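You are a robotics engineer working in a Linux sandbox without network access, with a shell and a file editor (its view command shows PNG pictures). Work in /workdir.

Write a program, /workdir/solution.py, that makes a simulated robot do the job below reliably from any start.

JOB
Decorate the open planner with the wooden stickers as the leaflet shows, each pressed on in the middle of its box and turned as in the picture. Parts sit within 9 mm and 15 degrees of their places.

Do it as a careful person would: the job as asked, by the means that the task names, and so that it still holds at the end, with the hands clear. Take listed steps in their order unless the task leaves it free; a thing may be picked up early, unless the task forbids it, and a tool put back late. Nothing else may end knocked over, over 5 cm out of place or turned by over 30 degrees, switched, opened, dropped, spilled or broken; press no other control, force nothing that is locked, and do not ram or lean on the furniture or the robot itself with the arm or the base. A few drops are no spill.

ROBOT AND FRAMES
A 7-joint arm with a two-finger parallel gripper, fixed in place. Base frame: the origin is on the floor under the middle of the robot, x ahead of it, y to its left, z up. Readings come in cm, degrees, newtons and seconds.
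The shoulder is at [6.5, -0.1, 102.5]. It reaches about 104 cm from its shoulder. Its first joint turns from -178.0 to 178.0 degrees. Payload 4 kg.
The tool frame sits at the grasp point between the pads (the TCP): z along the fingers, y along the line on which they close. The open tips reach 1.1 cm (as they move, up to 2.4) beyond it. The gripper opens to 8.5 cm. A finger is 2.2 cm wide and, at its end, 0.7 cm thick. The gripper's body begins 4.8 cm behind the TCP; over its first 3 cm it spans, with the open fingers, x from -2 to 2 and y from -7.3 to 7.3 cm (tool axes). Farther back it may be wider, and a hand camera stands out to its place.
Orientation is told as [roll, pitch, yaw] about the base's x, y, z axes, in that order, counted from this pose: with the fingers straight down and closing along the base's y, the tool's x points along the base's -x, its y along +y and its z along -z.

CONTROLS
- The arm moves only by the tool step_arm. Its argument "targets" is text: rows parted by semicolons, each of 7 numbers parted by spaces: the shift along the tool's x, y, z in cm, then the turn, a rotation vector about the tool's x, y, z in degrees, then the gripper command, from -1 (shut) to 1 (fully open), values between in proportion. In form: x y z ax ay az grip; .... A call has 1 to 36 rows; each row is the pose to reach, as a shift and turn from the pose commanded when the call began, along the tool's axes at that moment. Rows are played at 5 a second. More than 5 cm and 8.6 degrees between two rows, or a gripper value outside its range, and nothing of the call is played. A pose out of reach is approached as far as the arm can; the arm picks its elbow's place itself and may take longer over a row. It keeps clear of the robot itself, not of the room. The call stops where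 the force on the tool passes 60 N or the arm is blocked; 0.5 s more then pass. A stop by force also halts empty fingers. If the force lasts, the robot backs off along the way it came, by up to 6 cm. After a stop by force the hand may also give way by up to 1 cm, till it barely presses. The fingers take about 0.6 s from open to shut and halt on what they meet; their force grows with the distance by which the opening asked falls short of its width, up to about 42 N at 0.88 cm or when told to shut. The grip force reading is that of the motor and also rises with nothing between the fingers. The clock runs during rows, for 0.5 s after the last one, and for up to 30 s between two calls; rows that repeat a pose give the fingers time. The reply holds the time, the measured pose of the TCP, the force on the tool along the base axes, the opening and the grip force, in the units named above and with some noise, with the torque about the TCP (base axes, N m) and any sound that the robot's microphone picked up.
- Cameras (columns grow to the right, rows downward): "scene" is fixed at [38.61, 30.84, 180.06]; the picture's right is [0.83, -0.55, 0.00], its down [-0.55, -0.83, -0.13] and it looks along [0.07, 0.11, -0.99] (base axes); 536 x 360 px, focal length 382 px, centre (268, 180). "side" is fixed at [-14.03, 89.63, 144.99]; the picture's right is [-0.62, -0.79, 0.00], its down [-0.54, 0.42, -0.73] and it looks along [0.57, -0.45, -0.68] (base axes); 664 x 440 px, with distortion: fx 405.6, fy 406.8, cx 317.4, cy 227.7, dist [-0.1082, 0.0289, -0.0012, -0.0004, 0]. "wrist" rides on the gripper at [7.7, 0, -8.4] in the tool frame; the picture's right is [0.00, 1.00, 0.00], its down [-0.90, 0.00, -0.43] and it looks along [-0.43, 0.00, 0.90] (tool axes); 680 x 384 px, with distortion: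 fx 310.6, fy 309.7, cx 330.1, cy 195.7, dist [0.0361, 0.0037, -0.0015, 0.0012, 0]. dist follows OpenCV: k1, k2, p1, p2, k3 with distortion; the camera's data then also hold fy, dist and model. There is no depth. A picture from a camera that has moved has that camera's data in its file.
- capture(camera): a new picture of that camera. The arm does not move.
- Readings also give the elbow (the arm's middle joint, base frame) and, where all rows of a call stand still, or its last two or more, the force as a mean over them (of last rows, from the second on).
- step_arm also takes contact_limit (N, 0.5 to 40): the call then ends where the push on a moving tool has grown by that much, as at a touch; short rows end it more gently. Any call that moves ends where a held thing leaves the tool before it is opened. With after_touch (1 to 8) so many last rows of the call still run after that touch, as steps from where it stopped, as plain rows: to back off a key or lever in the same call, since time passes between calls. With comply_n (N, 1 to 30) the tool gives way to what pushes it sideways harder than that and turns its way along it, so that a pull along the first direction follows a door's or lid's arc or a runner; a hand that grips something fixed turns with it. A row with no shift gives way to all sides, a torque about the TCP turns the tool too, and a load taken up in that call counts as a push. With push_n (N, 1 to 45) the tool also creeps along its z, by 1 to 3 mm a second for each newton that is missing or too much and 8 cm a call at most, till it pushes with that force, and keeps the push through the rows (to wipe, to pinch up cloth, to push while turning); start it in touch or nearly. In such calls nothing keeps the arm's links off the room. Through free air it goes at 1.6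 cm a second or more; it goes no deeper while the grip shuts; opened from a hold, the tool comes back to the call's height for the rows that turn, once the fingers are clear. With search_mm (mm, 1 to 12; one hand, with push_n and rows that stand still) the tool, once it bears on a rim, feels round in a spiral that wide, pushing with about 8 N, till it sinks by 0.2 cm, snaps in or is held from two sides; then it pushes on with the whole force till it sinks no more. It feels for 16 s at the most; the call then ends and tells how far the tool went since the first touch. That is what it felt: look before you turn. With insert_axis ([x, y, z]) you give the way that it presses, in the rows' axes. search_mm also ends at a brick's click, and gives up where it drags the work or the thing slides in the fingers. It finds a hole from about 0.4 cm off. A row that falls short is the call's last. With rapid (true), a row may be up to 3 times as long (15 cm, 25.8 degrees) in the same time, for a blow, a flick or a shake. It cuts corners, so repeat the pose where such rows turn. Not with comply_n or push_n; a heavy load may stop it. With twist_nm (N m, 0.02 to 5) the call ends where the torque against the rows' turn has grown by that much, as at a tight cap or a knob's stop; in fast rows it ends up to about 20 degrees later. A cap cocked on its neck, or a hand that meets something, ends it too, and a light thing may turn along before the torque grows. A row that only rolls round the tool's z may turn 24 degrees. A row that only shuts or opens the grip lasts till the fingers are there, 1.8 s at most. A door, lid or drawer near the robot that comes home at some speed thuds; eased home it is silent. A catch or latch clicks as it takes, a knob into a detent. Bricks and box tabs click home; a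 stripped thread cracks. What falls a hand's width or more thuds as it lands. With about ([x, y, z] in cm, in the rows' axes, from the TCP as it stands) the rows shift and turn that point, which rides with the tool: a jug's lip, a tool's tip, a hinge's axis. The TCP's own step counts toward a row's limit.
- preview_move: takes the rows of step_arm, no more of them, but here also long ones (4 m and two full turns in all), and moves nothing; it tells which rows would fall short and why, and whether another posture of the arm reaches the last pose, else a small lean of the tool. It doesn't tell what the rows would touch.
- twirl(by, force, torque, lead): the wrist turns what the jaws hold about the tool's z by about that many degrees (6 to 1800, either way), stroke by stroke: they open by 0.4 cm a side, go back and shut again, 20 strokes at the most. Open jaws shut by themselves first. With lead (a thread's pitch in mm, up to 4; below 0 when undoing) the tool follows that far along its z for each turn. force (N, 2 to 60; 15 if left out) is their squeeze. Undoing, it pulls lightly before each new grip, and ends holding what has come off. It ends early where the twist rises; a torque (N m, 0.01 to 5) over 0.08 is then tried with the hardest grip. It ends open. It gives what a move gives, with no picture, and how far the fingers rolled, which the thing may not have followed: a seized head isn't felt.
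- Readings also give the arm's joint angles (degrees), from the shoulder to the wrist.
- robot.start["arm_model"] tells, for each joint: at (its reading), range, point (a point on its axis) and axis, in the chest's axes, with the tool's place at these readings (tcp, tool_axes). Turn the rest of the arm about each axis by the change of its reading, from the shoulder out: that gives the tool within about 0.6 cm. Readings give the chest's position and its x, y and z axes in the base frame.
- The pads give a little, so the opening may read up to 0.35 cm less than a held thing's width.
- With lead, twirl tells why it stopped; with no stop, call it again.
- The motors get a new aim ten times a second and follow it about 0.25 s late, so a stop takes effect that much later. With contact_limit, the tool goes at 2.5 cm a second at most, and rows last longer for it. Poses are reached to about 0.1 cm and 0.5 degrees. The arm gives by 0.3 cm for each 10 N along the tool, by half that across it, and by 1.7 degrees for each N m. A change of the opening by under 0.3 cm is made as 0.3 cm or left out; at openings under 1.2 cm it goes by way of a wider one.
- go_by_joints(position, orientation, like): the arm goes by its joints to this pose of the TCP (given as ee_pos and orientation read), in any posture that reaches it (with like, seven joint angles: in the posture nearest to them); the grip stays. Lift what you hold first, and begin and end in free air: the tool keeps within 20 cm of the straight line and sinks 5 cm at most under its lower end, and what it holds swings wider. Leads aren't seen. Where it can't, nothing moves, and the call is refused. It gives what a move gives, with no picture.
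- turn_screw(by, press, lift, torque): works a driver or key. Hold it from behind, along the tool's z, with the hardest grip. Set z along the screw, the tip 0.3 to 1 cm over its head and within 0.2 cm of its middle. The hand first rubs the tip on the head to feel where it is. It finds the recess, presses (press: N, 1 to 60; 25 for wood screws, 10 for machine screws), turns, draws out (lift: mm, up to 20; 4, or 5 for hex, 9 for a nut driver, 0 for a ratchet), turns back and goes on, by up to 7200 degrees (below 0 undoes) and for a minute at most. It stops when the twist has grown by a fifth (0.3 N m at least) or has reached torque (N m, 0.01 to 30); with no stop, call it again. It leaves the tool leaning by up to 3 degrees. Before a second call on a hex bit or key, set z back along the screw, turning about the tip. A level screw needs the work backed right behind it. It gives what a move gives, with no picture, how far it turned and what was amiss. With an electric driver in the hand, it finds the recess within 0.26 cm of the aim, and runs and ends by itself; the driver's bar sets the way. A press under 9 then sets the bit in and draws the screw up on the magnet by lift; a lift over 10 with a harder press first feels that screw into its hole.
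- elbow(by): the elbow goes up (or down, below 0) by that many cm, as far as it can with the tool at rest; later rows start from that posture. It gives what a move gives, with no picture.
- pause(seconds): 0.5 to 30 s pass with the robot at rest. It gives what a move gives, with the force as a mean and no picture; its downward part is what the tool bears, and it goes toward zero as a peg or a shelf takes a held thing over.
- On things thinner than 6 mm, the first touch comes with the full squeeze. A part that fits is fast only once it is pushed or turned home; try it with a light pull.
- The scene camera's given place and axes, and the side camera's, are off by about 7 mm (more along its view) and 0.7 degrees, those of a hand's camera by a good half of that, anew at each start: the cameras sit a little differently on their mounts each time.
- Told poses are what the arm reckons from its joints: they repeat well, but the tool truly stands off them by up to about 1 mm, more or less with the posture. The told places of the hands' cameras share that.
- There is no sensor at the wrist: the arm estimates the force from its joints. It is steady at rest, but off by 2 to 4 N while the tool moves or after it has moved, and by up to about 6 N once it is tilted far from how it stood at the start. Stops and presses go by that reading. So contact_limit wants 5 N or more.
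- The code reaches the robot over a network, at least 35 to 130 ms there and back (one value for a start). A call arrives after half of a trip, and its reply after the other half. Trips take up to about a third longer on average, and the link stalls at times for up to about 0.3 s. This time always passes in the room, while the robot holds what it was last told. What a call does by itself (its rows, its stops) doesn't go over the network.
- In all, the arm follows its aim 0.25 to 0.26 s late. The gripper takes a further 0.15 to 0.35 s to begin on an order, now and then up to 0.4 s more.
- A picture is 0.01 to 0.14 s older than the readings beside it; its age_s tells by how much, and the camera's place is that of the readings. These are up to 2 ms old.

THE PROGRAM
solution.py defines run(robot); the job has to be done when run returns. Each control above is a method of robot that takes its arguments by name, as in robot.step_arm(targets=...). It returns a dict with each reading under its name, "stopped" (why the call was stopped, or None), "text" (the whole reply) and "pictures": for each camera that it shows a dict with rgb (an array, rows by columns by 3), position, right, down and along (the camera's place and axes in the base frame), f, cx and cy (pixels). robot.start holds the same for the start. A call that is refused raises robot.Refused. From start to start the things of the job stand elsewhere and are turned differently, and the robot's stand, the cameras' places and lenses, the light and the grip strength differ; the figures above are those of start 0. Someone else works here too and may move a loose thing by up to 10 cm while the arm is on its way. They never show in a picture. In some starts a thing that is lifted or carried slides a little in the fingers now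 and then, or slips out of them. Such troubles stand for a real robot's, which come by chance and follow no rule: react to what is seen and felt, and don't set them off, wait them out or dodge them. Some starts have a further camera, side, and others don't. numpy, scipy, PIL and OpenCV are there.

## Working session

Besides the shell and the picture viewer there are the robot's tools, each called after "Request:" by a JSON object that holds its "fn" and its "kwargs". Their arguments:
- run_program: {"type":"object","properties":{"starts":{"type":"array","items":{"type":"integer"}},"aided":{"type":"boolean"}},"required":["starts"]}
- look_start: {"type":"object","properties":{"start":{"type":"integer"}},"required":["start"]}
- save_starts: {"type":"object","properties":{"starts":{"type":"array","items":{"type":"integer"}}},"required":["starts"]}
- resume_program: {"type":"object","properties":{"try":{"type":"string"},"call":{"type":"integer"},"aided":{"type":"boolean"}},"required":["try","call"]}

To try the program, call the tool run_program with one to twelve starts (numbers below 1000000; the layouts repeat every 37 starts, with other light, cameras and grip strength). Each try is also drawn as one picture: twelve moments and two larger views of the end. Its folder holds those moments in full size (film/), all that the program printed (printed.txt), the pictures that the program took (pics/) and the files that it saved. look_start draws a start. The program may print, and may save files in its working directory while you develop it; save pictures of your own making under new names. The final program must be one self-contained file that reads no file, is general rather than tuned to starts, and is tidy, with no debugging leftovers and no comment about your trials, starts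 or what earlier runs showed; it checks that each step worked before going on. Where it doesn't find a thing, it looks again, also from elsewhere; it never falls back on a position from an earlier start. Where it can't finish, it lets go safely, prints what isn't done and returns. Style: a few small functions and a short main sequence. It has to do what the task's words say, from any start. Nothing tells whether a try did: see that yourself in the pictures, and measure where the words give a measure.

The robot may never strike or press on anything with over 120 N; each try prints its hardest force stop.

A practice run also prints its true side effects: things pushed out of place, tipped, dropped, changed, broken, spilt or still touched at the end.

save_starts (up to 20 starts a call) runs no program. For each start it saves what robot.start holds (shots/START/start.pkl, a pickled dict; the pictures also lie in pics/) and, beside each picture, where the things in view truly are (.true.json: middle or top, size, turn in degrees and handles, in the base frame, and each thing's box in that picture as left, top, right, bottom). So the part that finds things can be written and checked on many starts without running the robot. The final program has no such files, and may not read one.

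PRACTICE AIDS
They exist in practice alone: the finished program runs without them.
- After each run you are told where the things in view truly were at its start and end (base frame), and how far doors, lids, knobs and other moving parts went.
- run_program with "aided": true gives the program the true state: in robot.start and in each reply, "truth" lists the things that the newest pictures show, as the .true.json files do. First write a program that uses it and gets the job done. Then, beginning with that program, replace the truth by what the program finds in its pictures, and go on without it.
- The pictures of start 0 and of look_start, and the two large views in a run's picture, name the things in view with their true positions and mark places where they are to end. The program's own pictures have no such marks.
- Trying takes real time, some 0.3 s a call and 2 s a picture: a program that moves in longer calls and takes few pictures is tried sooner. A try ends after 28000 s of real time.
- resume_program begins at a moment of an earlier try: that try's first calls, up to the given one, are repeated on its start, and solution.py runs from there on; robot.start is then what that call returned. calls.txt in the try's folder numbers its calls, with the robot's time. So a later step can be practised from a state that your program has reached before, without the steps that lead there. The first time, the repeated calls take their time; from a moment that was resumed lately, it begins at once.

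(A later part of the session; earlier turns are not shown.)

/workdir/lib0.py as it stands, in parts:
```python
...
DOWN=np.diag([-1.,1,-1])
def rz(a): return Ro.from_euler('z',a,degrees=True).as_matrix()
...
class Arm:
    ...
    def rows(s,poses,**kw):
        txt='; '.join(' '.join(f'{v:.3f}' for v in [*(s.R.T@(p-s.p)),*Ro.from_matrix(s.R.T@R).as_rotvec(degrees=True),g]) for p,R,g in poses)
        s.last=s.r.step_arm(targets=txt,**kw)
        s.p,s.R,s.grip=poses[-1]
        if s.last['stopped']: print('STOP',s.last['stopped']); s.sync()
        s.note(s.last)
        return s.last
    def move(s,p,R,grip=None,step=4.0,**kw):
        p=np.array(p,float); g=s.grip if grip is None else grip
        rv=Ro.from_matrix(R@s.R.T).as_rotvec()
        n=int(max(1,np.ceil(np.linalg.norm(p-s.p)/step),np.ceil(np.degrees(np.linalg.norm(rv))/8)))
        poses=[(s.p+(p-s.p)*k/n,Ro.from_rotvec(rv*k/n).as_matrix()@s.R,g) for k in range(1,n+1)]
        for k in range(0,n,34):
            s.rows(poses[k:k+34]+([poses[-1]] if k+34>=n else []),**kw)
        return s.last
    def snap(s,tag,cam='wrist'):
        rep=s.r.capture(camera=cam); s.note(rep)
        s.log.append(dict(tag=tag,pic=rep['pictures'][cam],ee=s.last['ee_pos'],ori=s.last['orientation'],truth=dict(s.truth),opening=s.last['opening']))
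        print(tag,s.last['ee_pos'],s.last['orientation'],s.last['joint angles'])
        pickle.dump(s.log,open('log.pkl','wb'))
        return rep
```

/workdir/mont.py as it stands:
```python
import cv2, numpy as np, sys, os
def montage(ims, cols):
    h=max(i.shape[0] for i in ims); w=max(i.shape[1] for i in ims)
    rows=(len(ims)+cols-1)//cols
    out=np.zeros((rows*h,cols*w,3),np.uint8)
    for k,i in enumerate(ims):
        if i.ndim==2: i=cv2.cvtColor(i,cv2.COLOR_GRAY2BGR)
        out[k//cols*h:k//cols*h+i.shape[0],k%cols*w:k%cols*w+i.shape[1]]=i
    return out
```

View /workdir/v/a.png

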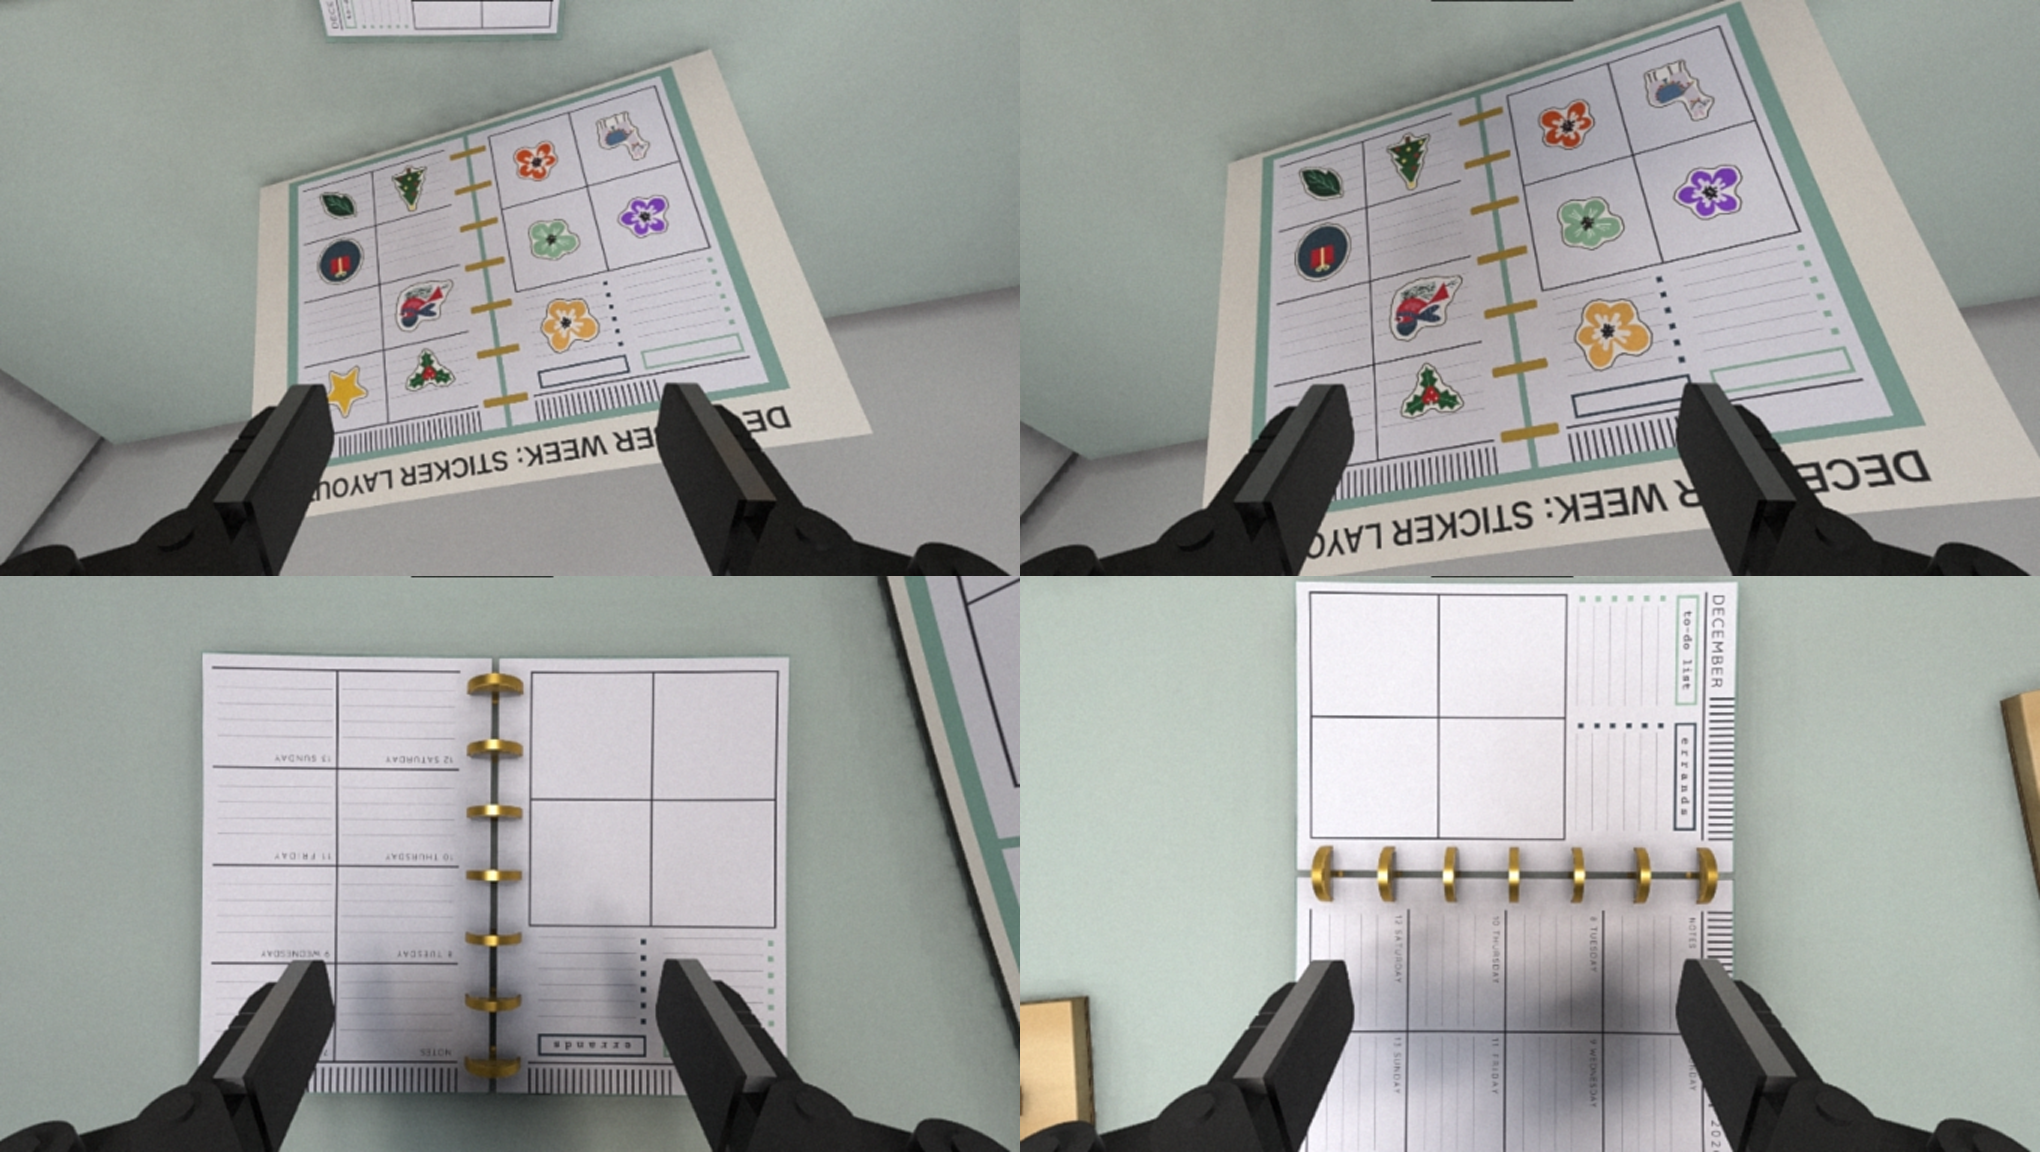

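View /workdir/v/b.png

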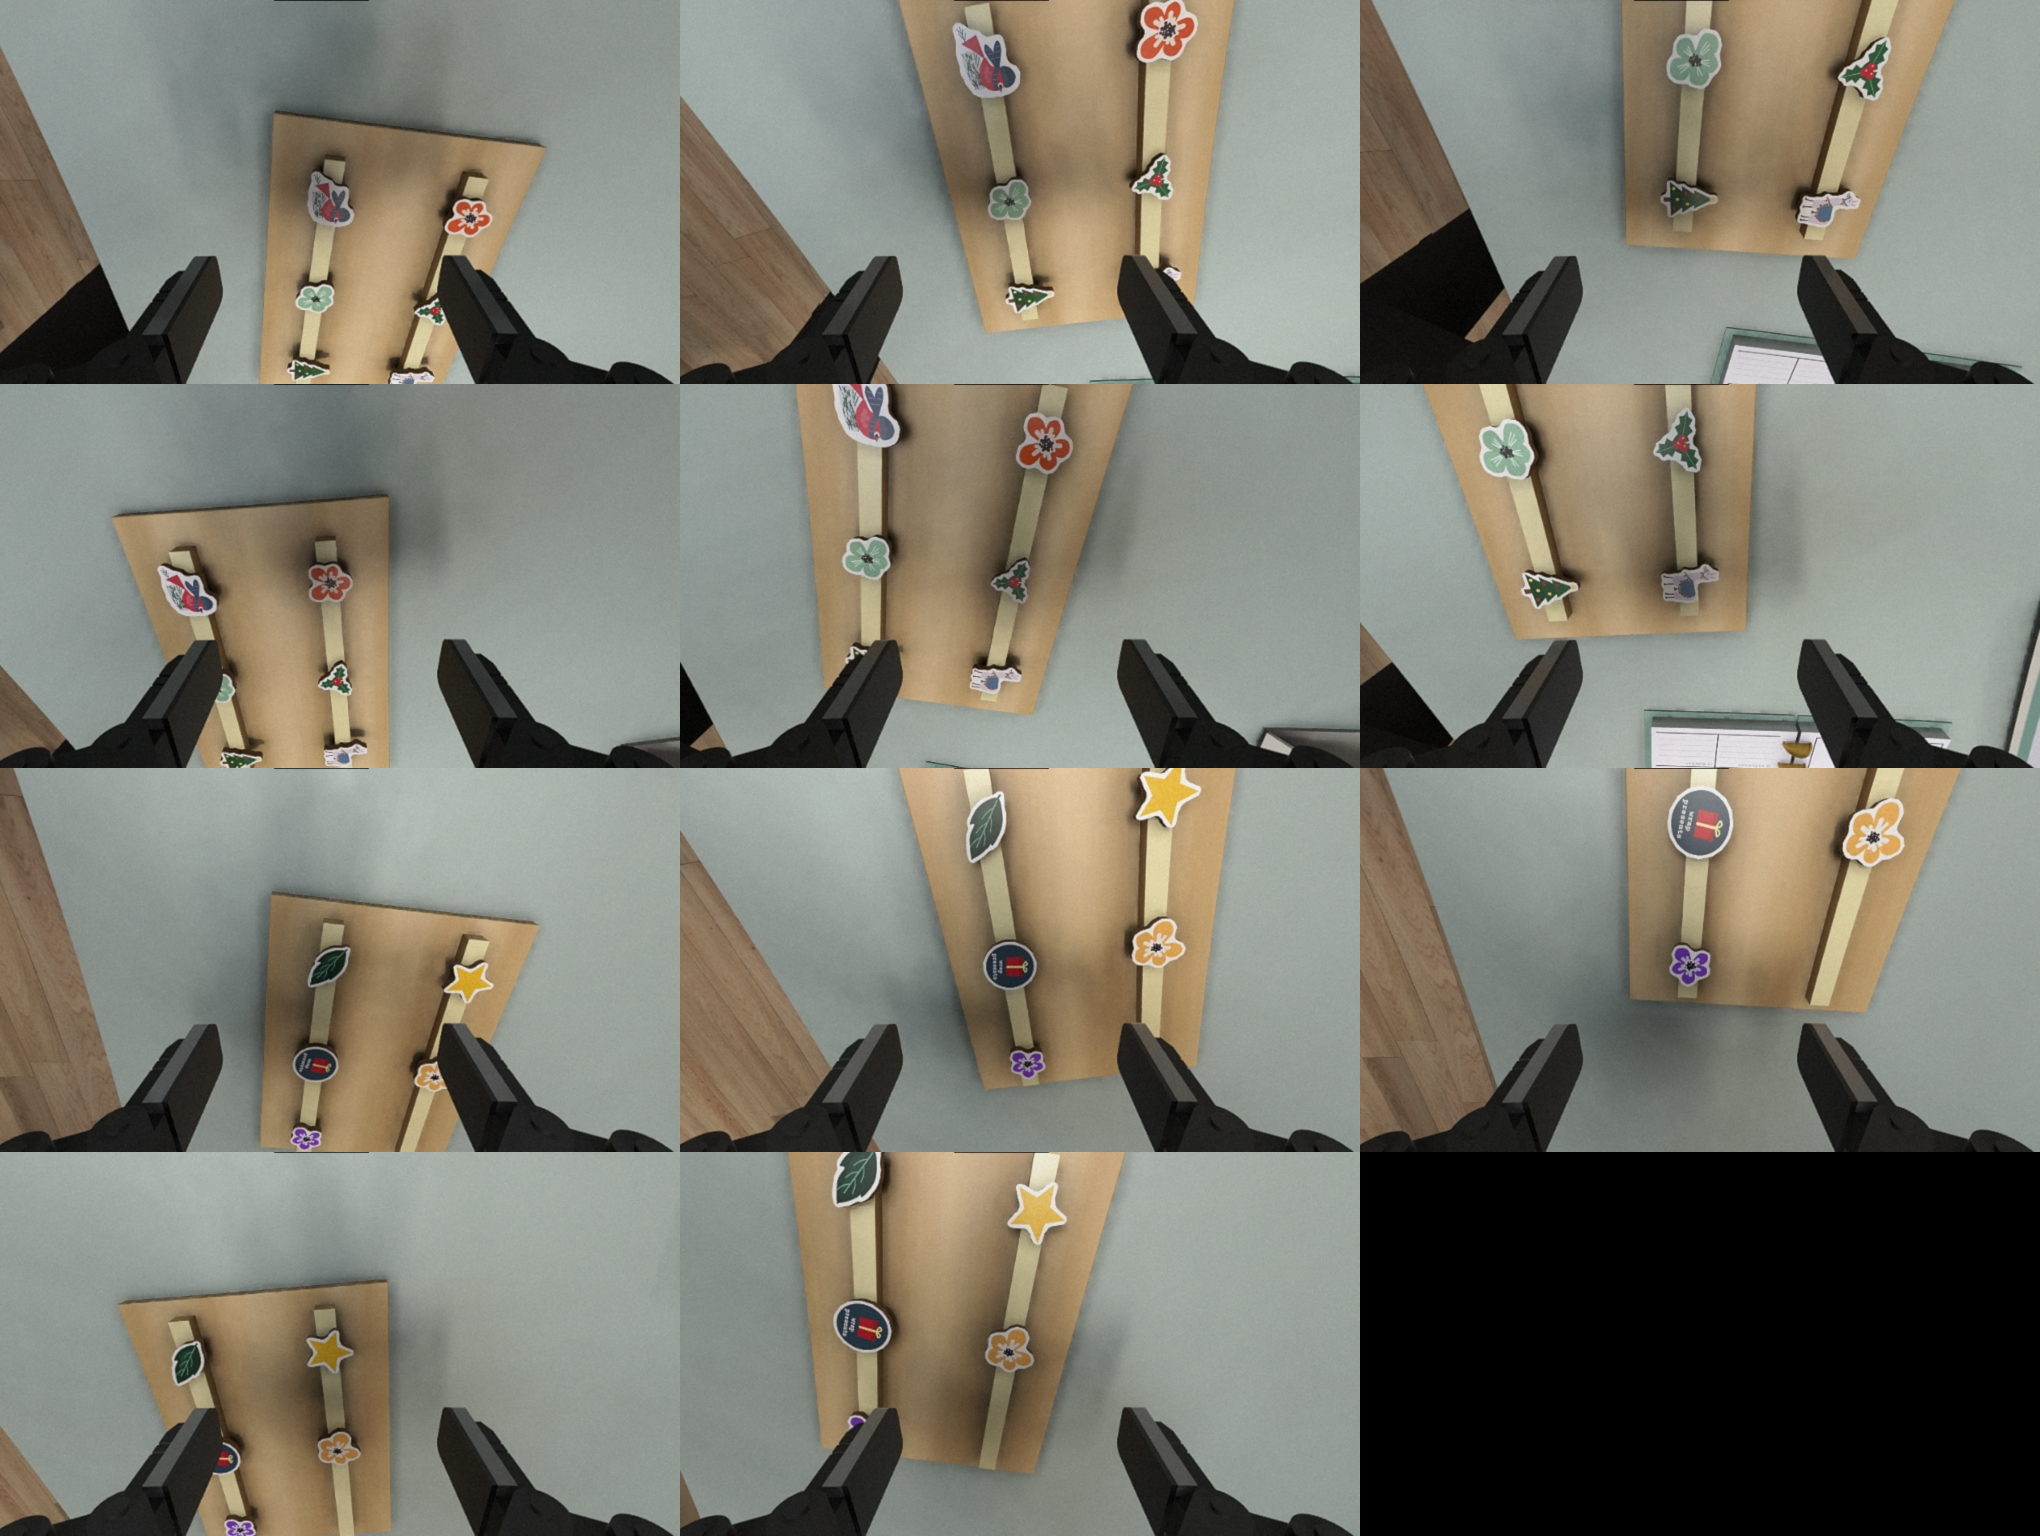

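```bash
cd /workdir; cat > geo.py <<'E'
import numpy as np, cv2, pickle
from scipy.spatial.transform import Rotation as Ro
def proj(pic,P):
    M=np.array([pic['right'],pic['down'],pic['along']])
    q=(np.asarray(P,float)-pic['position'])@M.T
    x,y=q[...,0]/q[...,2],q[...,1]/q[...,2]
    k1,k2,p1,p2,k3=pic.get('dist',[0]*5)
    r=x*x+y*y; g=1+r*(k1+r*(k2+r*k3))
    return np.stack([pic['f']*(x*g+2*p1*x*y+p2*(r+2*x*x))+pic['cx'],pic.get('fy',pic['f'])*(y*g+p1*(r+2*y*y)+2*p2*x*y)+pic['cy']],-1)
def rect(pic,c,ex,ey,w,h,res):
    u=(np.arange(int(w*res))+.5)/res-w/2; v=h/2-(np.arange(int(h*res))+.5)/res
    P=np.array(c)+u[None,:,None]*np.array(ex)+v[:,None,None]*np.array(ey)
    m=proj(pic,P).astype(np.float32)
    return cv2.remap(pic['rgb'],m[...,0],m[...,1],cv2.INTER_CUBIC)[...,::-1].copy()
E
python3 -c "
from geo import *; from mont import *
L=pickle.load(open('runs/004_start30/log.pkl','rb'))
a=np.radians(-149); ex=[np.cos(a),np.sin(a),0]; ey=[-np.sin(a),np.cos(a),0]
A=rect(L[4]['pic'],[40.3,43.7,75.2],ex,ey,27,21,36)
a=np.radians(-43); ex=[np.cos(a),np.sin(a),0]; t=np.radians(55); ey=np.array([-np.sin(a)*np.cos(t),np.cos(a)*np.cos(t),np.sin(t)])
B=rect(L[2]['pic'],[62.9,61.6,87.3],ex,ey,44,34,22)
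cv2.imwrite('v/a.png',montage([A,B],2))
"
```

```text
(no output)
```

View /workdir/v/a.png

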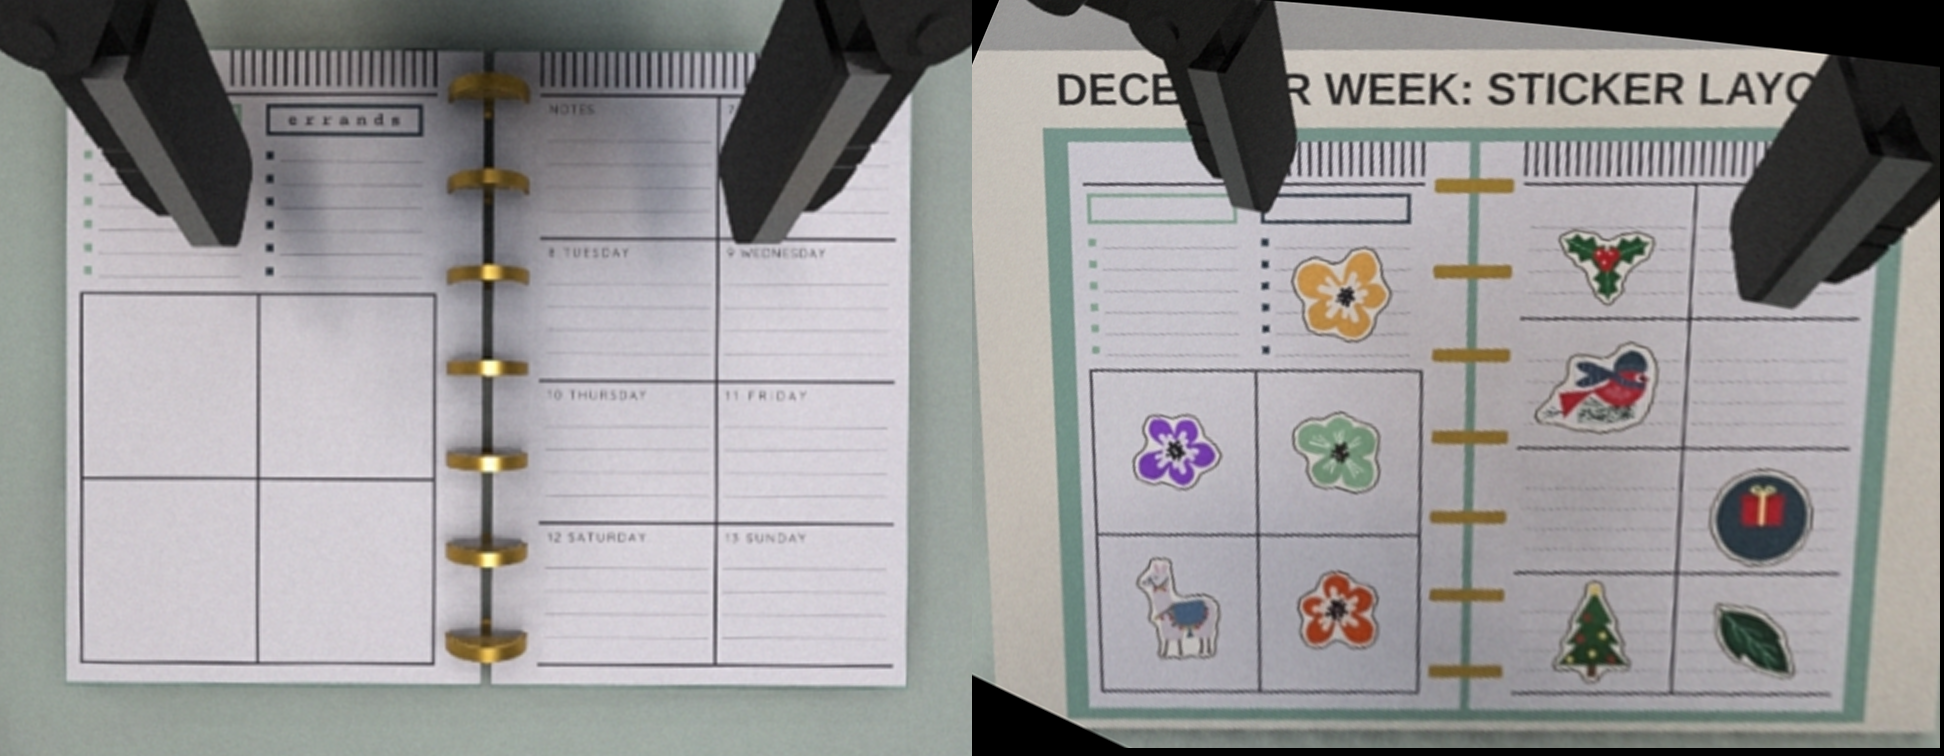

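```bash
cd /workdir; cat lib0.py > solution.py; cat >> solution.py <<'E'
def G(w): return 2*w/8.5-1
def show(tag,r):
    print(tag,r['t'],r['ee_pos'],r['orientation'],'F',r['force'],'open',r['opening'],r['finger_force'],r['stopped'],[ (k,r[k]) for k in r if 'sound' in k or 'hear' in k])
def hold(a,g,n=3): return a.rows([(a.p,a.R,g)]*n)
def touch(a,z,lim=6,step=0.1):
    r=a.move([a.p[0],a.p[1],z],a.R,step=step,contact_limit=lim); show('  touch',r)
    r=a.r.pause(seconds=0.5); show('  rest',r); return r
def run(robot):
    a=Arm(robot); T=a.truth
    P=np.array(T['open planner']['centre']); py=T['open planner']['yaw']
    a.move([36,25,90],rz(-140)@DOWN)
    for w in (8.5,6,4.5,3.5,2.5,0):
        a.move([36,25,78],rz(-140)@DOWN); show('w',hold(a,G(w)))
        a.move([36,25,76.8],a.R); touch(a,74.6)
    a.move([36,25,82],a.R)
    q=P+rz(py)@[-6,-3,0]
    a.move([q[0],q[1],82],a.R); a.move([q[0],q[1],78.4],a.R); print('page'); touch(a,76.5); print(a.last['text'])
    a.move([q[0],q[1],82],a.R)
    B=T['short sticker board']
    for off,z in (([7.5,4.2,0],77.6),([0,0,0],76)):
        q=np.array(B['centre'])+rz(B['yaw'])@off
        a.move([q[0],q[1],82],a.R); a.move([q[0],q[1],z+1.5],a.R); print('board'); touch(a,z); a.move([q[0],q[1],82],a.R)
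    for n,loc,press in (('wooden wrap presents sticker',[8.8,-2,0],0),('wooden amber flower sticker',[-3.9,4.4,0],5),('wooden lilac flower sticker',[-8.8,-0.2,0],12),('wooden star sticker',[8.8,6,0],25)):
        t=T[n]; c=np.array(t['centre'])
        R=rz(t['yaw'])@DOWN
        a.move([c[0],c[1],82],R,G(4.6)); a.move([c[0],c[1],78.25],R,step=1); show('at',a.last); a.snap('pre')
        show('grip',hold(a,G(1.8),4)); a.snap('grip')
        show('lift',a.move([c[0],c[1],78.8],R,step=0.1))
        show('lift',a.move([c[0],c[1],83],R,step=1)); a.snap('held'); print(a.truth[n])
        q=P+rz(py)@loc; R=rz(py)@DOWN
        a.move([q[0],q[1],83],R); a.snap('over'); print(a.truth[n])
        a.move([q[0],q[1],78.3],R); touch(a,76.9); a.snap('down'); print(a.truth[n])
        hold(a,G(4.0)); a.move([q[0],q[1],81],R); a.snap('released'); print(a.truth[n])
        hold(a,-1)
        if press:
            a.move([q[0],q[1],78.6],R); touch(a,77,lim=press); print(a.last['text'])
        a.move([q[0],q[1],81],R)
        # sideways push
        e=rz(py)@[0,1,0]
        s=q-e*3.2
        a.move([s[0],s[1],81],R); a.move([s[0],s[1],77.72],R,step=1); show('side0',a.last)
        s=q-e*1.2
        show('side',a.move([s[0],s[1],77.72],R,step=0.1,contact_limit=6)); show('rest',a.r.pause(seconds=.5))
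        a.move(a.p-e*0.5,R); a.move(a.p+[0,0,5],R,1); a.snap('pushed'); print(a.truth[n],a.truth['open planner'])
E
```

```text
(no output)
```

Request:
{"fn": "run_program", "kwargs": {"starts": [30], "aided": true}}

```text
start 30: the program ran to its end; ended at 233 s after 160 calls; force stops 0; side effects: none; picture: runs/005_start30/film.png
truly, at the start (base frame, cm): open planner middle [40.3, 43.7, 75.2], turned -149.0 degrees; wooden robin sticker middle [5.2, 65.6, 76.0], turned -47.0 degrees; wooden mint flower sticker middle [9.6, 59.4, 76.0], turned -63.0 degrees; wooden fir tree sticker middle [14.2, 53.4, 76.0], turned -50.0 degrees; wooden orange flower sticker middle [12.2, 70.4, 76.0], turned -59.0 degrees; wooden holly sticker middle [16.3, 64.0, 76.0], turned -44.0 degrees; wooden llama sticker middle [20.9, 58.2, 76.0], turned -57.0 degrees; wooden leaf sticker middle [50.1, 19.4, 76.0], turned -41.0 degrees; wooden wrap presents sticker middle [55.1, 13.8, 76.0], turned -57.0 degrees; wooden lilac flower sticker middle [60.1, 8.2, 76.0], turned -44.0 degrees; wooden star sticker middle [56.4, 25.1, 76.0], turned -53.0 degrees; wooden amber flower sticker middle [61.3, 19.4, 76.0], turned -38.0 degrees; short sticker board middle [58.2, 16.6, 74.9], turned -48.0 degrees; sticker leaflet middle [62.9, 61.6, 87.3], turned -43.0 degrees; long sticker board middle [13.1, 61.8, 74.9], turned -54.0 degrees
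truly, at the end (base frame, cm): open planner middle [40.4, 43.4, 75.2], turned -149.0 degrees; wooden robin sticker middle [5.2, 65.6, 76.0], turned -47.0 degrees; wooden mint flower sticker middle [9.6, 59.4, 76.0], turned -63.0 degrees; wooden fir tree sticker middle [14.2, 53.4, 76.0], turned -50.0 degrees; wooden orange flower sticker middle [12.2, 70.4, 76.0], turned -59.0 degrees; wooden holly sticker middle [16.3, 64.0, 76.0], turned -44.0 degrees; wooden llama sticker middle [20.9, 58.2, 76.0], turned -57.0 degrees; wooden leaf sticker middle [50.1, 19.4, 76.0], turned -41.0 degrees; wooden wrap presents sticker middle [58.3, 16.7, 75.0], turned -39.0 degrees; wooden lilac flower sticker middle [47.8, 47.8, 75.4], turned -143.0 degrees; wooden star sticker middle [36.0, 33.8, 75.4], turned -149.0 degrees; wooden amber flower sticker middle [46.5, 41.0, 75.4], turned -148.0 degrees; short sticker board middle [58.2, 16.6, 74.9], turned -48.0 degrees; long sticker board middle [13.1, 61.8, 74.9], turned -54.0 degrees; sticker leaflet middle [62.9, 61.6, 87.3], turned -43.0 degrees
'foot_top_z': [80.6, 81.0]}
over [35.83, 33.9, 82.96] [-0.2, 0.1, -148.7] [62.1, 35.4, 20.3, 103.6, -17.1, 43.9, -1.6]
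{'name': 'wooden star sticker', 'centre': [35.8, 34.0, 80.8], 'size': [2.8, 2.8, 0.4], 'yaw': -149.0, 'tilt': 0, 'foot_top_z': [80.6, 81.1]}
STOP stopped in row 9: the force on the tool changed by as much as was asked; the commanded pose now lies on the row's line, as far along as the tool got
  touch 210.0 [35.81, 33.99, 77.57] [-0.2, 0.1, -149.2] F [-0.6, 1.5, 1.0] open 2.75 23.9 stopped in row 9: the force on the tool changed by as much as was asked; the commanded pose now lies on the row's line, as far along as the tool got []
  rest 211.1 [35.81, 33.99, 77.57] [-0.2, 0.1, -149.2] F [-0.6, 1.2, 0.5] open 2.75 24.3 None []
down [35.81, 33.99, 77.57] [-0.2, 0.1, -149.2] [60.9, 41.3, 18.5, 105.6, -21.0, 36.3, 1.2]
{'name': 'wooden star sticker', 'centre': [35.8, 34.0, 75.4], 'size': [2.8, 2.8, 0.4], 'yaw': -149.0, 'tilt': 0, 'foot_top_z': [75.2, 75.7]}
released [35.83, 34.04, 81.0] [-0.2, 0.1, -148.7] [62.0, 37.6, 20.0, 104.2, -18.7, 41.3, -0.3]
{'name': 'wooden star sticker', 'centre': [35.8, 34.0, 75.4], 'size': [2.8, 2.8, 0.4], 'yaw': -149.0, 'tilt': 0, 'foot_top_z': [75.2, 75.6]}
  touch 220.4 [35.88, 34.02, 77.93] [0.0, -0.1, -148.8] F [-5.2, -2.9, 20.9] open 0.0 20.0 None []
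  rest 221.5 [35.88, 34.02, 77.93] [0.0, -0.1, -148.8] F [-5.2, -2.8, 20.7] open 0.0 20.4 None []
t: 220.4
ee_pos: [35.88, 34.02, 77.93]
orientation: [0.0, -0.1, -148.8]
force: [-5.2, -2.9, 20.9]
ft_torque: [-0.3, -0.02, 0.07]
opening: 0.0
finger_force: 20.0
joint angles: [60.7, 41.1, 18.2, 104.9, -19.9, 37.3, 0.6]
elbow: [20.11, 23.99, 134.09]
joints allow a turn about the tool's z of: [210.0, -250.0]
chest position: [-0.03, -0.04, 102.48]
chest axes: [[1.0, 0.0, 0.0003], [0.0, 1.0, 0.0003], [-0.0003, -0.0003, 1.0]]
side0 225.0 [34.22, 36.71, 77.67] [0.1, -0.2, -148.7] F [-1.8, 1.1, -0.6] open 0.0 21.8 None []
side 229.9 [35.19, 35.23, 77.93] [-0.1, -0.1, -148.8] F [-4.1, 5.5, 1.9] open 0.0 21.6 None []
rest 231.0 [35.18, 35.23, 77.92] [-0.1, -0.1, -148.7] F [-4.1, 5.2, 2.1] open 0.0 21.8 None []
pushed [34.92, 35.44, 82.71] [0.0, -0.1, -148.7] [64.5, 36.4, 20.8, 102.3, -17.5, 44.6, -3.6]
{'name': 'wooden star sticker', 'centre': [36.0, 33.8, 75.4], 'size': [2.8, 2.8, 0.4], 'yaw': -149.0, 'tilt': 0, 'foot_top_z': [75.2, 75.7]} {'name': 'open planner', 'centre': [40.4, 43.4, 75.2], 'size': [25.1, 19.0, 2.4], 'yaw': -149.0, 'tilt': 0, 'foot_top_z': [74.0, 76.4]}
```

```bash
cd /workdir; grep -v "^STOP" runs/005_start30/printed.txt | sed -e 's/stopped in row.*got//' -e "s/'size'.*'yaw'/yaw/" -e "s/'name': 'wooden//" | grep -v "^chest\|^elbow\|^joint\|^ft_\|^t:\|^ee_\|^orien\|^force\|^open\|^finger\|  touch"| cut -c1-170 | head -120; python3 -c "
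from mont import *
import pickle
L=pickle.load(open('runs/005_start30/log.pkl','rb'))
ims=[l['pic']['rgb'][120:,180:480,::-1] for l in L]
cv2.imwrite('v/a.png',montage(ims,7))
"
```

```text
w 6.9 [35.99, 25.02, 77.97] [-0.2, 0.1, -139.9] F [0.1, 0.6, 0.0] open 8.53 0.0 None []
  rest 13.8 [36.0, 25.01, 75.05] [0.0, 0.1, -140.0] F [-1.8, -1.3, 1.3] open 8.53 0.2 None []
w 16.4 [35.98, 24.95, 78.01] [-0.1, 0.2, -140.0] F [-0.3, 1.2, -2.0] open 6.05 0.0 None []
  rest 21.6 [35.95, 25.0, 75.83] [0.0, 0.0, -140.0] F [-0.8, 1.2, 0.6] open 6.05 0.3 None []
w 24.2 [36.03, 25.02, 78.01] [-0.1, 0.0, -140.0] F [0.4, 0.5, -2.2] open 4.52 0.0 None []
  rest 28.9 [36.0, 25.06, 76.14] [0.0, 0.0, -140.0] F [-0.1, 1.3, 0.2] open 4.52 0.1 None []
w 31.4 [36.03, 24.92, 77.99] [-0.1, 0.0, -140.0] F [-0.3, 0.3, -1.7] open 3.54 0.1 None []
  rest 35.8 [36.06, 24.96, 76.27] [-0.1, 0.0, -140.0] F [0.8, -1.5, 0.6] open 3.54 0.2 None []
w 38.3 [35.99, 25.01, 78.01] [-0.1, 0.0, -140.0] F [-0.9, 0.2, -0.8] open 2.52 0.0 None []
  rest 42.3 [36.01, 25.03, 76.33] [-0.1, 0.0, -140.0] F [-0.8, 0.4, 2.2] open 2.52 0.0 None []
w 45.0 [35.99, 24.96, 78.02] [-0.1, 0.1, -139.9] F [-2.2, 0.3, -3.0] open 0.0 22.3 None []
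  rest 49.3 [35.99, 24.99, 76.35] [-0.1, 0.1, -139.9] F [-1.9, 1.2, -0.1] open 0.0 23.0 None []
page
  rest 58.0 [44.0, 49.35, 77.53] [0.0, 0.1, -140.0] F [0.0, -0.3, 0.1] open 0.0 22.5 None []

board
  rest 67.4 [66.18, 13.75, 78.11] [-0.1, 0.1, -140.0] F [0.8, 1.1, 2.2] open 0.0 23.0 None []
board
  rest 74.2 [58.24, 16.65, 77.12] [-0.1, 0.1, -140.0] F [0.5, 0.8, 1.0] open 0.0 22.6 None []
at 80.0 [55.1, 13.78, 78.24] [0.1, 0.0, -57.3] F [-1.5, 2.0, -0.1] open 4.62 0.1 None []
pre [55.1, 13.78, 78.24] [0.1, 0.0, -57.3] [15.7, 44.8, 0.2, 92.5, -0.2, 42.6, 107.3]
grip 82.0 [55.1, 13.78, 78.25] [0.1, 0.0, -57.3] F [-1.3, 1.9, -0.5] open 3.09 29.6 None []
grip [55.1, 13.78, 78.25] [0.1, 0.0, -57.3] [15.7, 44.8, 0.3, 92.5, -0.2, 42.6, 107.3]
lift 84.1 [55.1, 13.79, 78.78] [0.1, -0.1, -57.3] F [-1.6, 1.8, -1.4] open 3.09 29.6 None []
lift 85.7 [55.12, 13.85, 83.02] [0.1, -0.1, -57.3] F [-1.6, -0.3, -1.8] open 1.77 0.0 stopped in row 6: the held thing left the tool; the commanded pose is now the measur
held [55.12, 13.85, 83.02] [0.1, -0.1, -57.3] [15.4, 40.3, -0.2, 90.6, 0.2, 48.9, 106.9]
{ wrap presents sticker', 'centre': [58.3, 16.8, 75.0], yaw: -38.0, 'tilt': 180, 'foot_top_z': [74.8, 75.2]}
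over [31.69, 40.89, 82.97] [0.1, 0.0, -148.8] [73.7, 39.1, 24.9, 97.1, -20.6, 48.4, -8.7]
{ wrap presents sticker', 'centre': [58.3, 16.8, 75.0], yaw: -38.0, 'tilt': 180, 'foot_top_z': [74.8, 75.2]}
  rest 94.1 [31.72, 40.89, 77.59] [0.0, 0.0, -148.8] F [0.4, 0.5, 1.5] open 1.77 0.1 None []
down [31.71, 40.88, 77.59] [0.0, 0.0, -148.8] [72.2, 44.5, 22.8, 99.1, -24.2, 41.3, -5.6]
{ wrap presents sticker', 'centre': [58.3, 16.8, 75.0], yaw: -38.0, 'tilt': 180, 'foot_top_z': [74.8, 75.2]}
released [31.7, 40.85, 80.95] [0.0, 0.1, -149.3] [73.3, 41.1, 24.4, 98.1, -22.3, 45.7, -7.8]
{ wrap presents sticker', 'centre': [58.3, 16.8, 75.0], yaw: -38.0, 'tilt': 180, 'foot_top_z': [74.8, 75.2]}
side0 102.5 [30.06, 43.63, 77.67] [0.0, 0.0, -149.3] F [-1.0, 1.0, 0.3] open 0.0 21.0 None []
side 107.5 [31.08, 41.87, 77.69] [0.0, 0.0, -149.3] F [-0.1, 2.0, -1.4] open 0.0 20.8 None []
rest 108.5 [31.08, 41.88, 77.69] [0.0, 0.0, -149.3] F [-0.2, 2.3, -1.2] open 0.0 20.6 None []
pushed [30.82, 42.36, 82.74] [0.2, 0.0, -149.3] [75.7, 40.3, 25.5, 95.4, -21.3, 49.3, -10.7]
{ wrap presents sticker', 'centre': [58.3, 16.8, 75.0], yaw: -149.0, 'tilt': 0, 'foot_top_z': [74.0, 76.4]}
at 116.0 [61.25, 19.41, 78.18] [0.1, -0.1, -38.2] F [-0.2, 1.8, -0.8] open 4.62 0.1 None []
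pre [61.25, 19.41, 78.18] [0.1, -0.1, -38.2] [16.4, 52.8, -5.5, 74.4, 5.5, 52.9, 118.7]
grip 118.0 [61.23, 19.39, 78.17] [0.1, -0.1, -38.2] F [-0.4, 1.8, -1.2] open 2.89 28.4 None []
grip [61.23, 19.39, 78.17] [0.1, -0.1, -38.2] [16.4, 52.8, -5.5, 74.4, 5.5, 52.9, 118.7]
lift 120.1 [61.25, 19.43, 78.74] [0.1, -0.1, -38.2] F [0.1, 1.6, -2.9] open 2.89 28.5 None []
lift 121.8 [61.24, 19.37, 82.97] [0.1, -0.1, -38.2] F [1.2, -0.6, -3.8] open 2.89 27.9 None []
held [61.24, 19.37, 82.97] [0.1, -0.1, -38.2] [16.0, 49.0, -6.2, 72.5, 5.6, 58.6, 118.8]
{ amber flower sticker', 'centre': [61.3, 19.4, 80.8], yaw: -38.0, 'tilt': 0, 'foot_top_z': [80.6, 81.1]}
over [45.97, 41.92, 82.93] [0.0, 0.1, -149.1] [58.2, 49.1, 23.1, 74.9, -20.1, 59.9, -1.4]
{ amber flower sticker', 'centre': [45.9, 41.9, 80.8], yaw: -153.0, 'tilt': 1, 'foot_top_z': [80.5, 81.0]}
  rest 130.7 [45.97, 41.88, 77.6] [0.0, 0.1, -149.1] F [0.1, 0.9, 2.4] open 2.89 27.0 None []
down [45.96, 41.87, 77.6] [0.0, 0.1, -149.1] [57.4, 53.4, 21.2, 76.9, -21.2, 53.5, -0.4]
{ amber flower sticker', 'centre': [45.9, 41.9, 75.4], yaw: -153.0, 'tilt': 0, 'foot_top_z': [75.2, 75.7]}
released [45.92, 41.97, 81.03] [0.0, 0.1, -149.0] [57.7, 50.5, 21.8, 75.8, -19.9, 57.3, -1.4]
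{ amber flower sticker', 'centre': [45.9, 41.8, 75.4], yaw: -153.0, 'tilt': 0, 'foot_top_z': [75.2, 75.6]}
  rest 139.2 [45.87, 41.95, 77.98] [0.0, 0.1, -149.0] F [0.7, 1.6, 1.6] open 0.0 20.4 None []

side0 142.7 [44.24, 44.72, 77.72] [0.0, -0.1, -149.1] F [0.4, 1.4, 0.6] open 0.0 21.6 None []
side 147.7 [45.34, 42.97, 77.69] [0.0, -0.1, -149.1] F [-2.5, 1.6, 0.3] open 0.0 21.6 None []
rest 148.8 [45.33, 42.97, 77.67] [0.0, -0.1, -149.1] F [-2.5, 1.6, 0.5] open 0.0 21.9 None []
pushed [45.03, 43.39, 82.81] [-0.1, 0.2, -149.1] [58.5, 49.4, 20.6, 73.8, -18.1, 59.8, -4.5]
{ amber flower sticker', 'centre': [46.4, 41.2, 75.4], yaw: -149.0, 'tilt': 0, 'foot_top_z': [74.0, 76.4]}
at 156.1 [60.08, 8.14, 78.19] [-0.2, 0.1, -44.4] F [0.3, 1.5, 0.8] open 4.62 0.0 None []
pre [60.08, 8.14, 78.19] [-0.2, 0.1, -44.4] [4.1, 49.1, -7.7, 83.4, 7.8, 48.3, 121.3]
grip 158.4 [60.09, 8.15, 78.21] [-0.2, 0.1, -44.0] F [0.1, 1.2, 0.4] open 2.35 16.8 None []
grip [60.09, 8.15, 78.21] [-0.2, 0.1, -44.0] [4.0, 49.1, -7.8, 83.4, 7.9, 48.3, 121.5]
lift 160.4 [60.07, 8.15, 78.81] [-0.2, 0.1, -44.0] F [-0.4, 0.9, -2.5] open 2.35 17.9 None []
lift 162.2 [60.13, 8.11, 82.98] [-0.2, 0.1, -44.0] F [0.0, 2.1, -2.1] open 2.35 16.8 None []
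held [60.13, 8.11, 82.98] [-0.2, 0.1, -44.0] [4.2, 44.9, -7.4, 81.5, 6.4, 54.2, 122.7]
{ lilac flower sticker', 'centre': [60.1, 8.1, 80.8], yaw: -44.0, 'tilt': 0, 'foot_top_z': [80.6, 81.0]}
over [47.78, 48.42, 82.97] [-0.1, -0.3, -148.9] [57.5, 57.0, 21.0, 56.6, -18.9, 69.6, -7.7]
{ lilac flower sticker', 'centre': [47.5, 48.3, 80.8], yaw: -148.0, 'tilt': 1, 'foot_top_z': [80.5, 81.0]}
  rest 170.4 [47.72, 48.41, 77.64] [-0.1, -0.3, -148.8] F [-0.6, -0.3, -0.1] open 2.35 17.1 None []
down [47.71, 48.41, 77.64] [-0.1, -0.3, -148.8] [57.3, 60.6, 19.8, 59.1, -19.4, 63.5, -7.0]
{ lilac flower sticker', 'centre': [47.5, 48.3, 75.4], yaw: -147.0, 'tilt': 1, 'foot_top_z': [75.2, 75.7]}
released [47.76, 48.41, 81.02] [0.2, 0.1, -149.3] [57.6, 57.9, 20.3, 58.3, -18.5, 66.5, -8.3]
{ lilac flower sticker', 'centre': [47.5, 48.3, 75.4], yaw: -148.0, 'tilt': 0, 'foot_top_z': [75.2, 75.6]}
  rest 180.8 [47.85, 48.43, 77.96] [0.2, 0.1, -149.3] F [0.6, 0.0, 0.5] open 0.0 19.6 None []

side0 184.3 [45.99, 51.1, 77.67] [-0.2, 0.1, -148.8] F [0.6, 2.0, -1.1] open 0.0 21.2 None []
side 189.3 [47.05, 49.39, 77.65] [-0.2, 0.2, -148.8] F [-0.4, 3.1, -0.7] open 0.0 21.2 None []
rest 190.4 [47.05, 49.39, 77.64] [-0.2, 0.2, -148.8] F [-0.6, 3.2, -1.0] open 0.0 21.1 None []
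pushed [46.84, 49.77, 82.71] [0.0, -0.2, -148.8] [57.9, 57.5, 18.7, 55.3, -16.8, 69.6, -10.3]
{ lilac flower sticker', 'centre': [47.8, 47.8, 75.4], yaw: -150.0, 'tilt': 0, 'foot_top_z': [74.0, 76.4]}
at 197.3 [56.34, 25.07, 78.16] [0.1, 0.1, -53.1] F [1.2, 0.1, -1.3] open 4.62 0.0 None []
pre [56.34, 25.07, 78.16] [0.1, 0.1, -53.1] [23.6, 50.3, -4.7, 80.1, 4.6, 49.7, 97.2]
grip 199.3 [56.34, 25.07, 78.17] [0.1, 0.1, -53.1] F [1.0, 0.1, -1.1] open 2.75 24.2 None []
grip [56.34, 25.07, 78.17] [0.1, 0.1, -53.1] [23.6, 50.3, -4.7, 80.1, 4.6, 49.7, 97.2]
lift 201.4 [56.36, 25.07, 78.71] [0.1, 0.1, -53.1] F [-0.1, 1.4, -3.7] open 2.75 24.0 None []
lift 203.2 [56.38, 25.04, 82.92] [0.1, 0.1, -53.1] F [-0.1, 1.8, -2.4] open 2.75 23.8 None []
held [56.38, 25.04, 82.92] [0.1, 0.1, -53.1] [23.2, 46.3, -5.5, 78.3, 4.6, 55.5, 97.3]
{ star sticker', 'centre': [56.4, 25.0, 80.8], yaw: -53.0, 'tilt': 0, 'foot_top_z': [80.6, 81.0]}
over [35.83, 33.9, 82.96] [-0.2, 0.1, -148.7] [62.1, 35.4, 20.3, 103.6, -17.1, 43.9, -1.6]
{ star sticker', 'centre': [35.8, 34.0, 80.8], yaw: -149.0, 'tilt': 0, 'foot_top_z': [80.6, 81.1]}
  rest 211.1 [35.81, 33.99, 77.57] [-0.2, 0.1, -149.2] F [-0.6, 1.2, 0.5] open 2.75 24.3 None []
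down [35.81, 33.99, 77.57] [-0.2, 0.1, -149.2] [60.9, 41.3, 18.5, 105.6, -21.0, 36.3, 1.2]
{ star sticker', 'centre': [35.8, 34.0, 75.4], yaw: -149.0, 'tilt': 0, 'foot_top_z': [75.2, 75.7]}
released [35.83, 34.04, 81.0] [-0.2, 0.1, -148.7] [62.0, 37.6, 20.0, 104.2, -18.7, 41.3, -0.3]
{ star sticker', 'centre': [35.8, 34.0, 75.4], yaw: -149.0, 'tilt': 0, 'foot_top_z': [75.2, 75.6]}
  rest 221.5 [35.88, 34.02, 77.93] [0.0, -0.1, -148.8] F [-5.2, -2.8, 20.7] open 0.0 20.4 None []
side0 225.0 [34.22, 36.71, 77.67] [0.1, -0.2, -148.7] F [-1.8, 1.1, -0.6] open 0.0 21.8 None []
side 229.9 [35.19, 35.23, 77.93] [-0.1, -0.1, -148.8] F [-4.1, 5.5, 1.9] open 0.0 21.6 None []
rest 231.0 [35.18, 35.23, 77.92] [-0.1, -0.1, -148.7] F [-4.1, 5.2, 2.1] open 0.0 21.8 None []
pushed [34.92, 35.44, 82.71] [0.0, -0.1, -148.7] [64.5, 36.4, 20.8, 102.3, -17.5, 44.6, -3.6]
{ star sticker', 'centre': [36.0, 33.8, 75.4], yaw: -149.0, 'tilt': 0, 'foot_top_z': [74.0, 76.4]}
```

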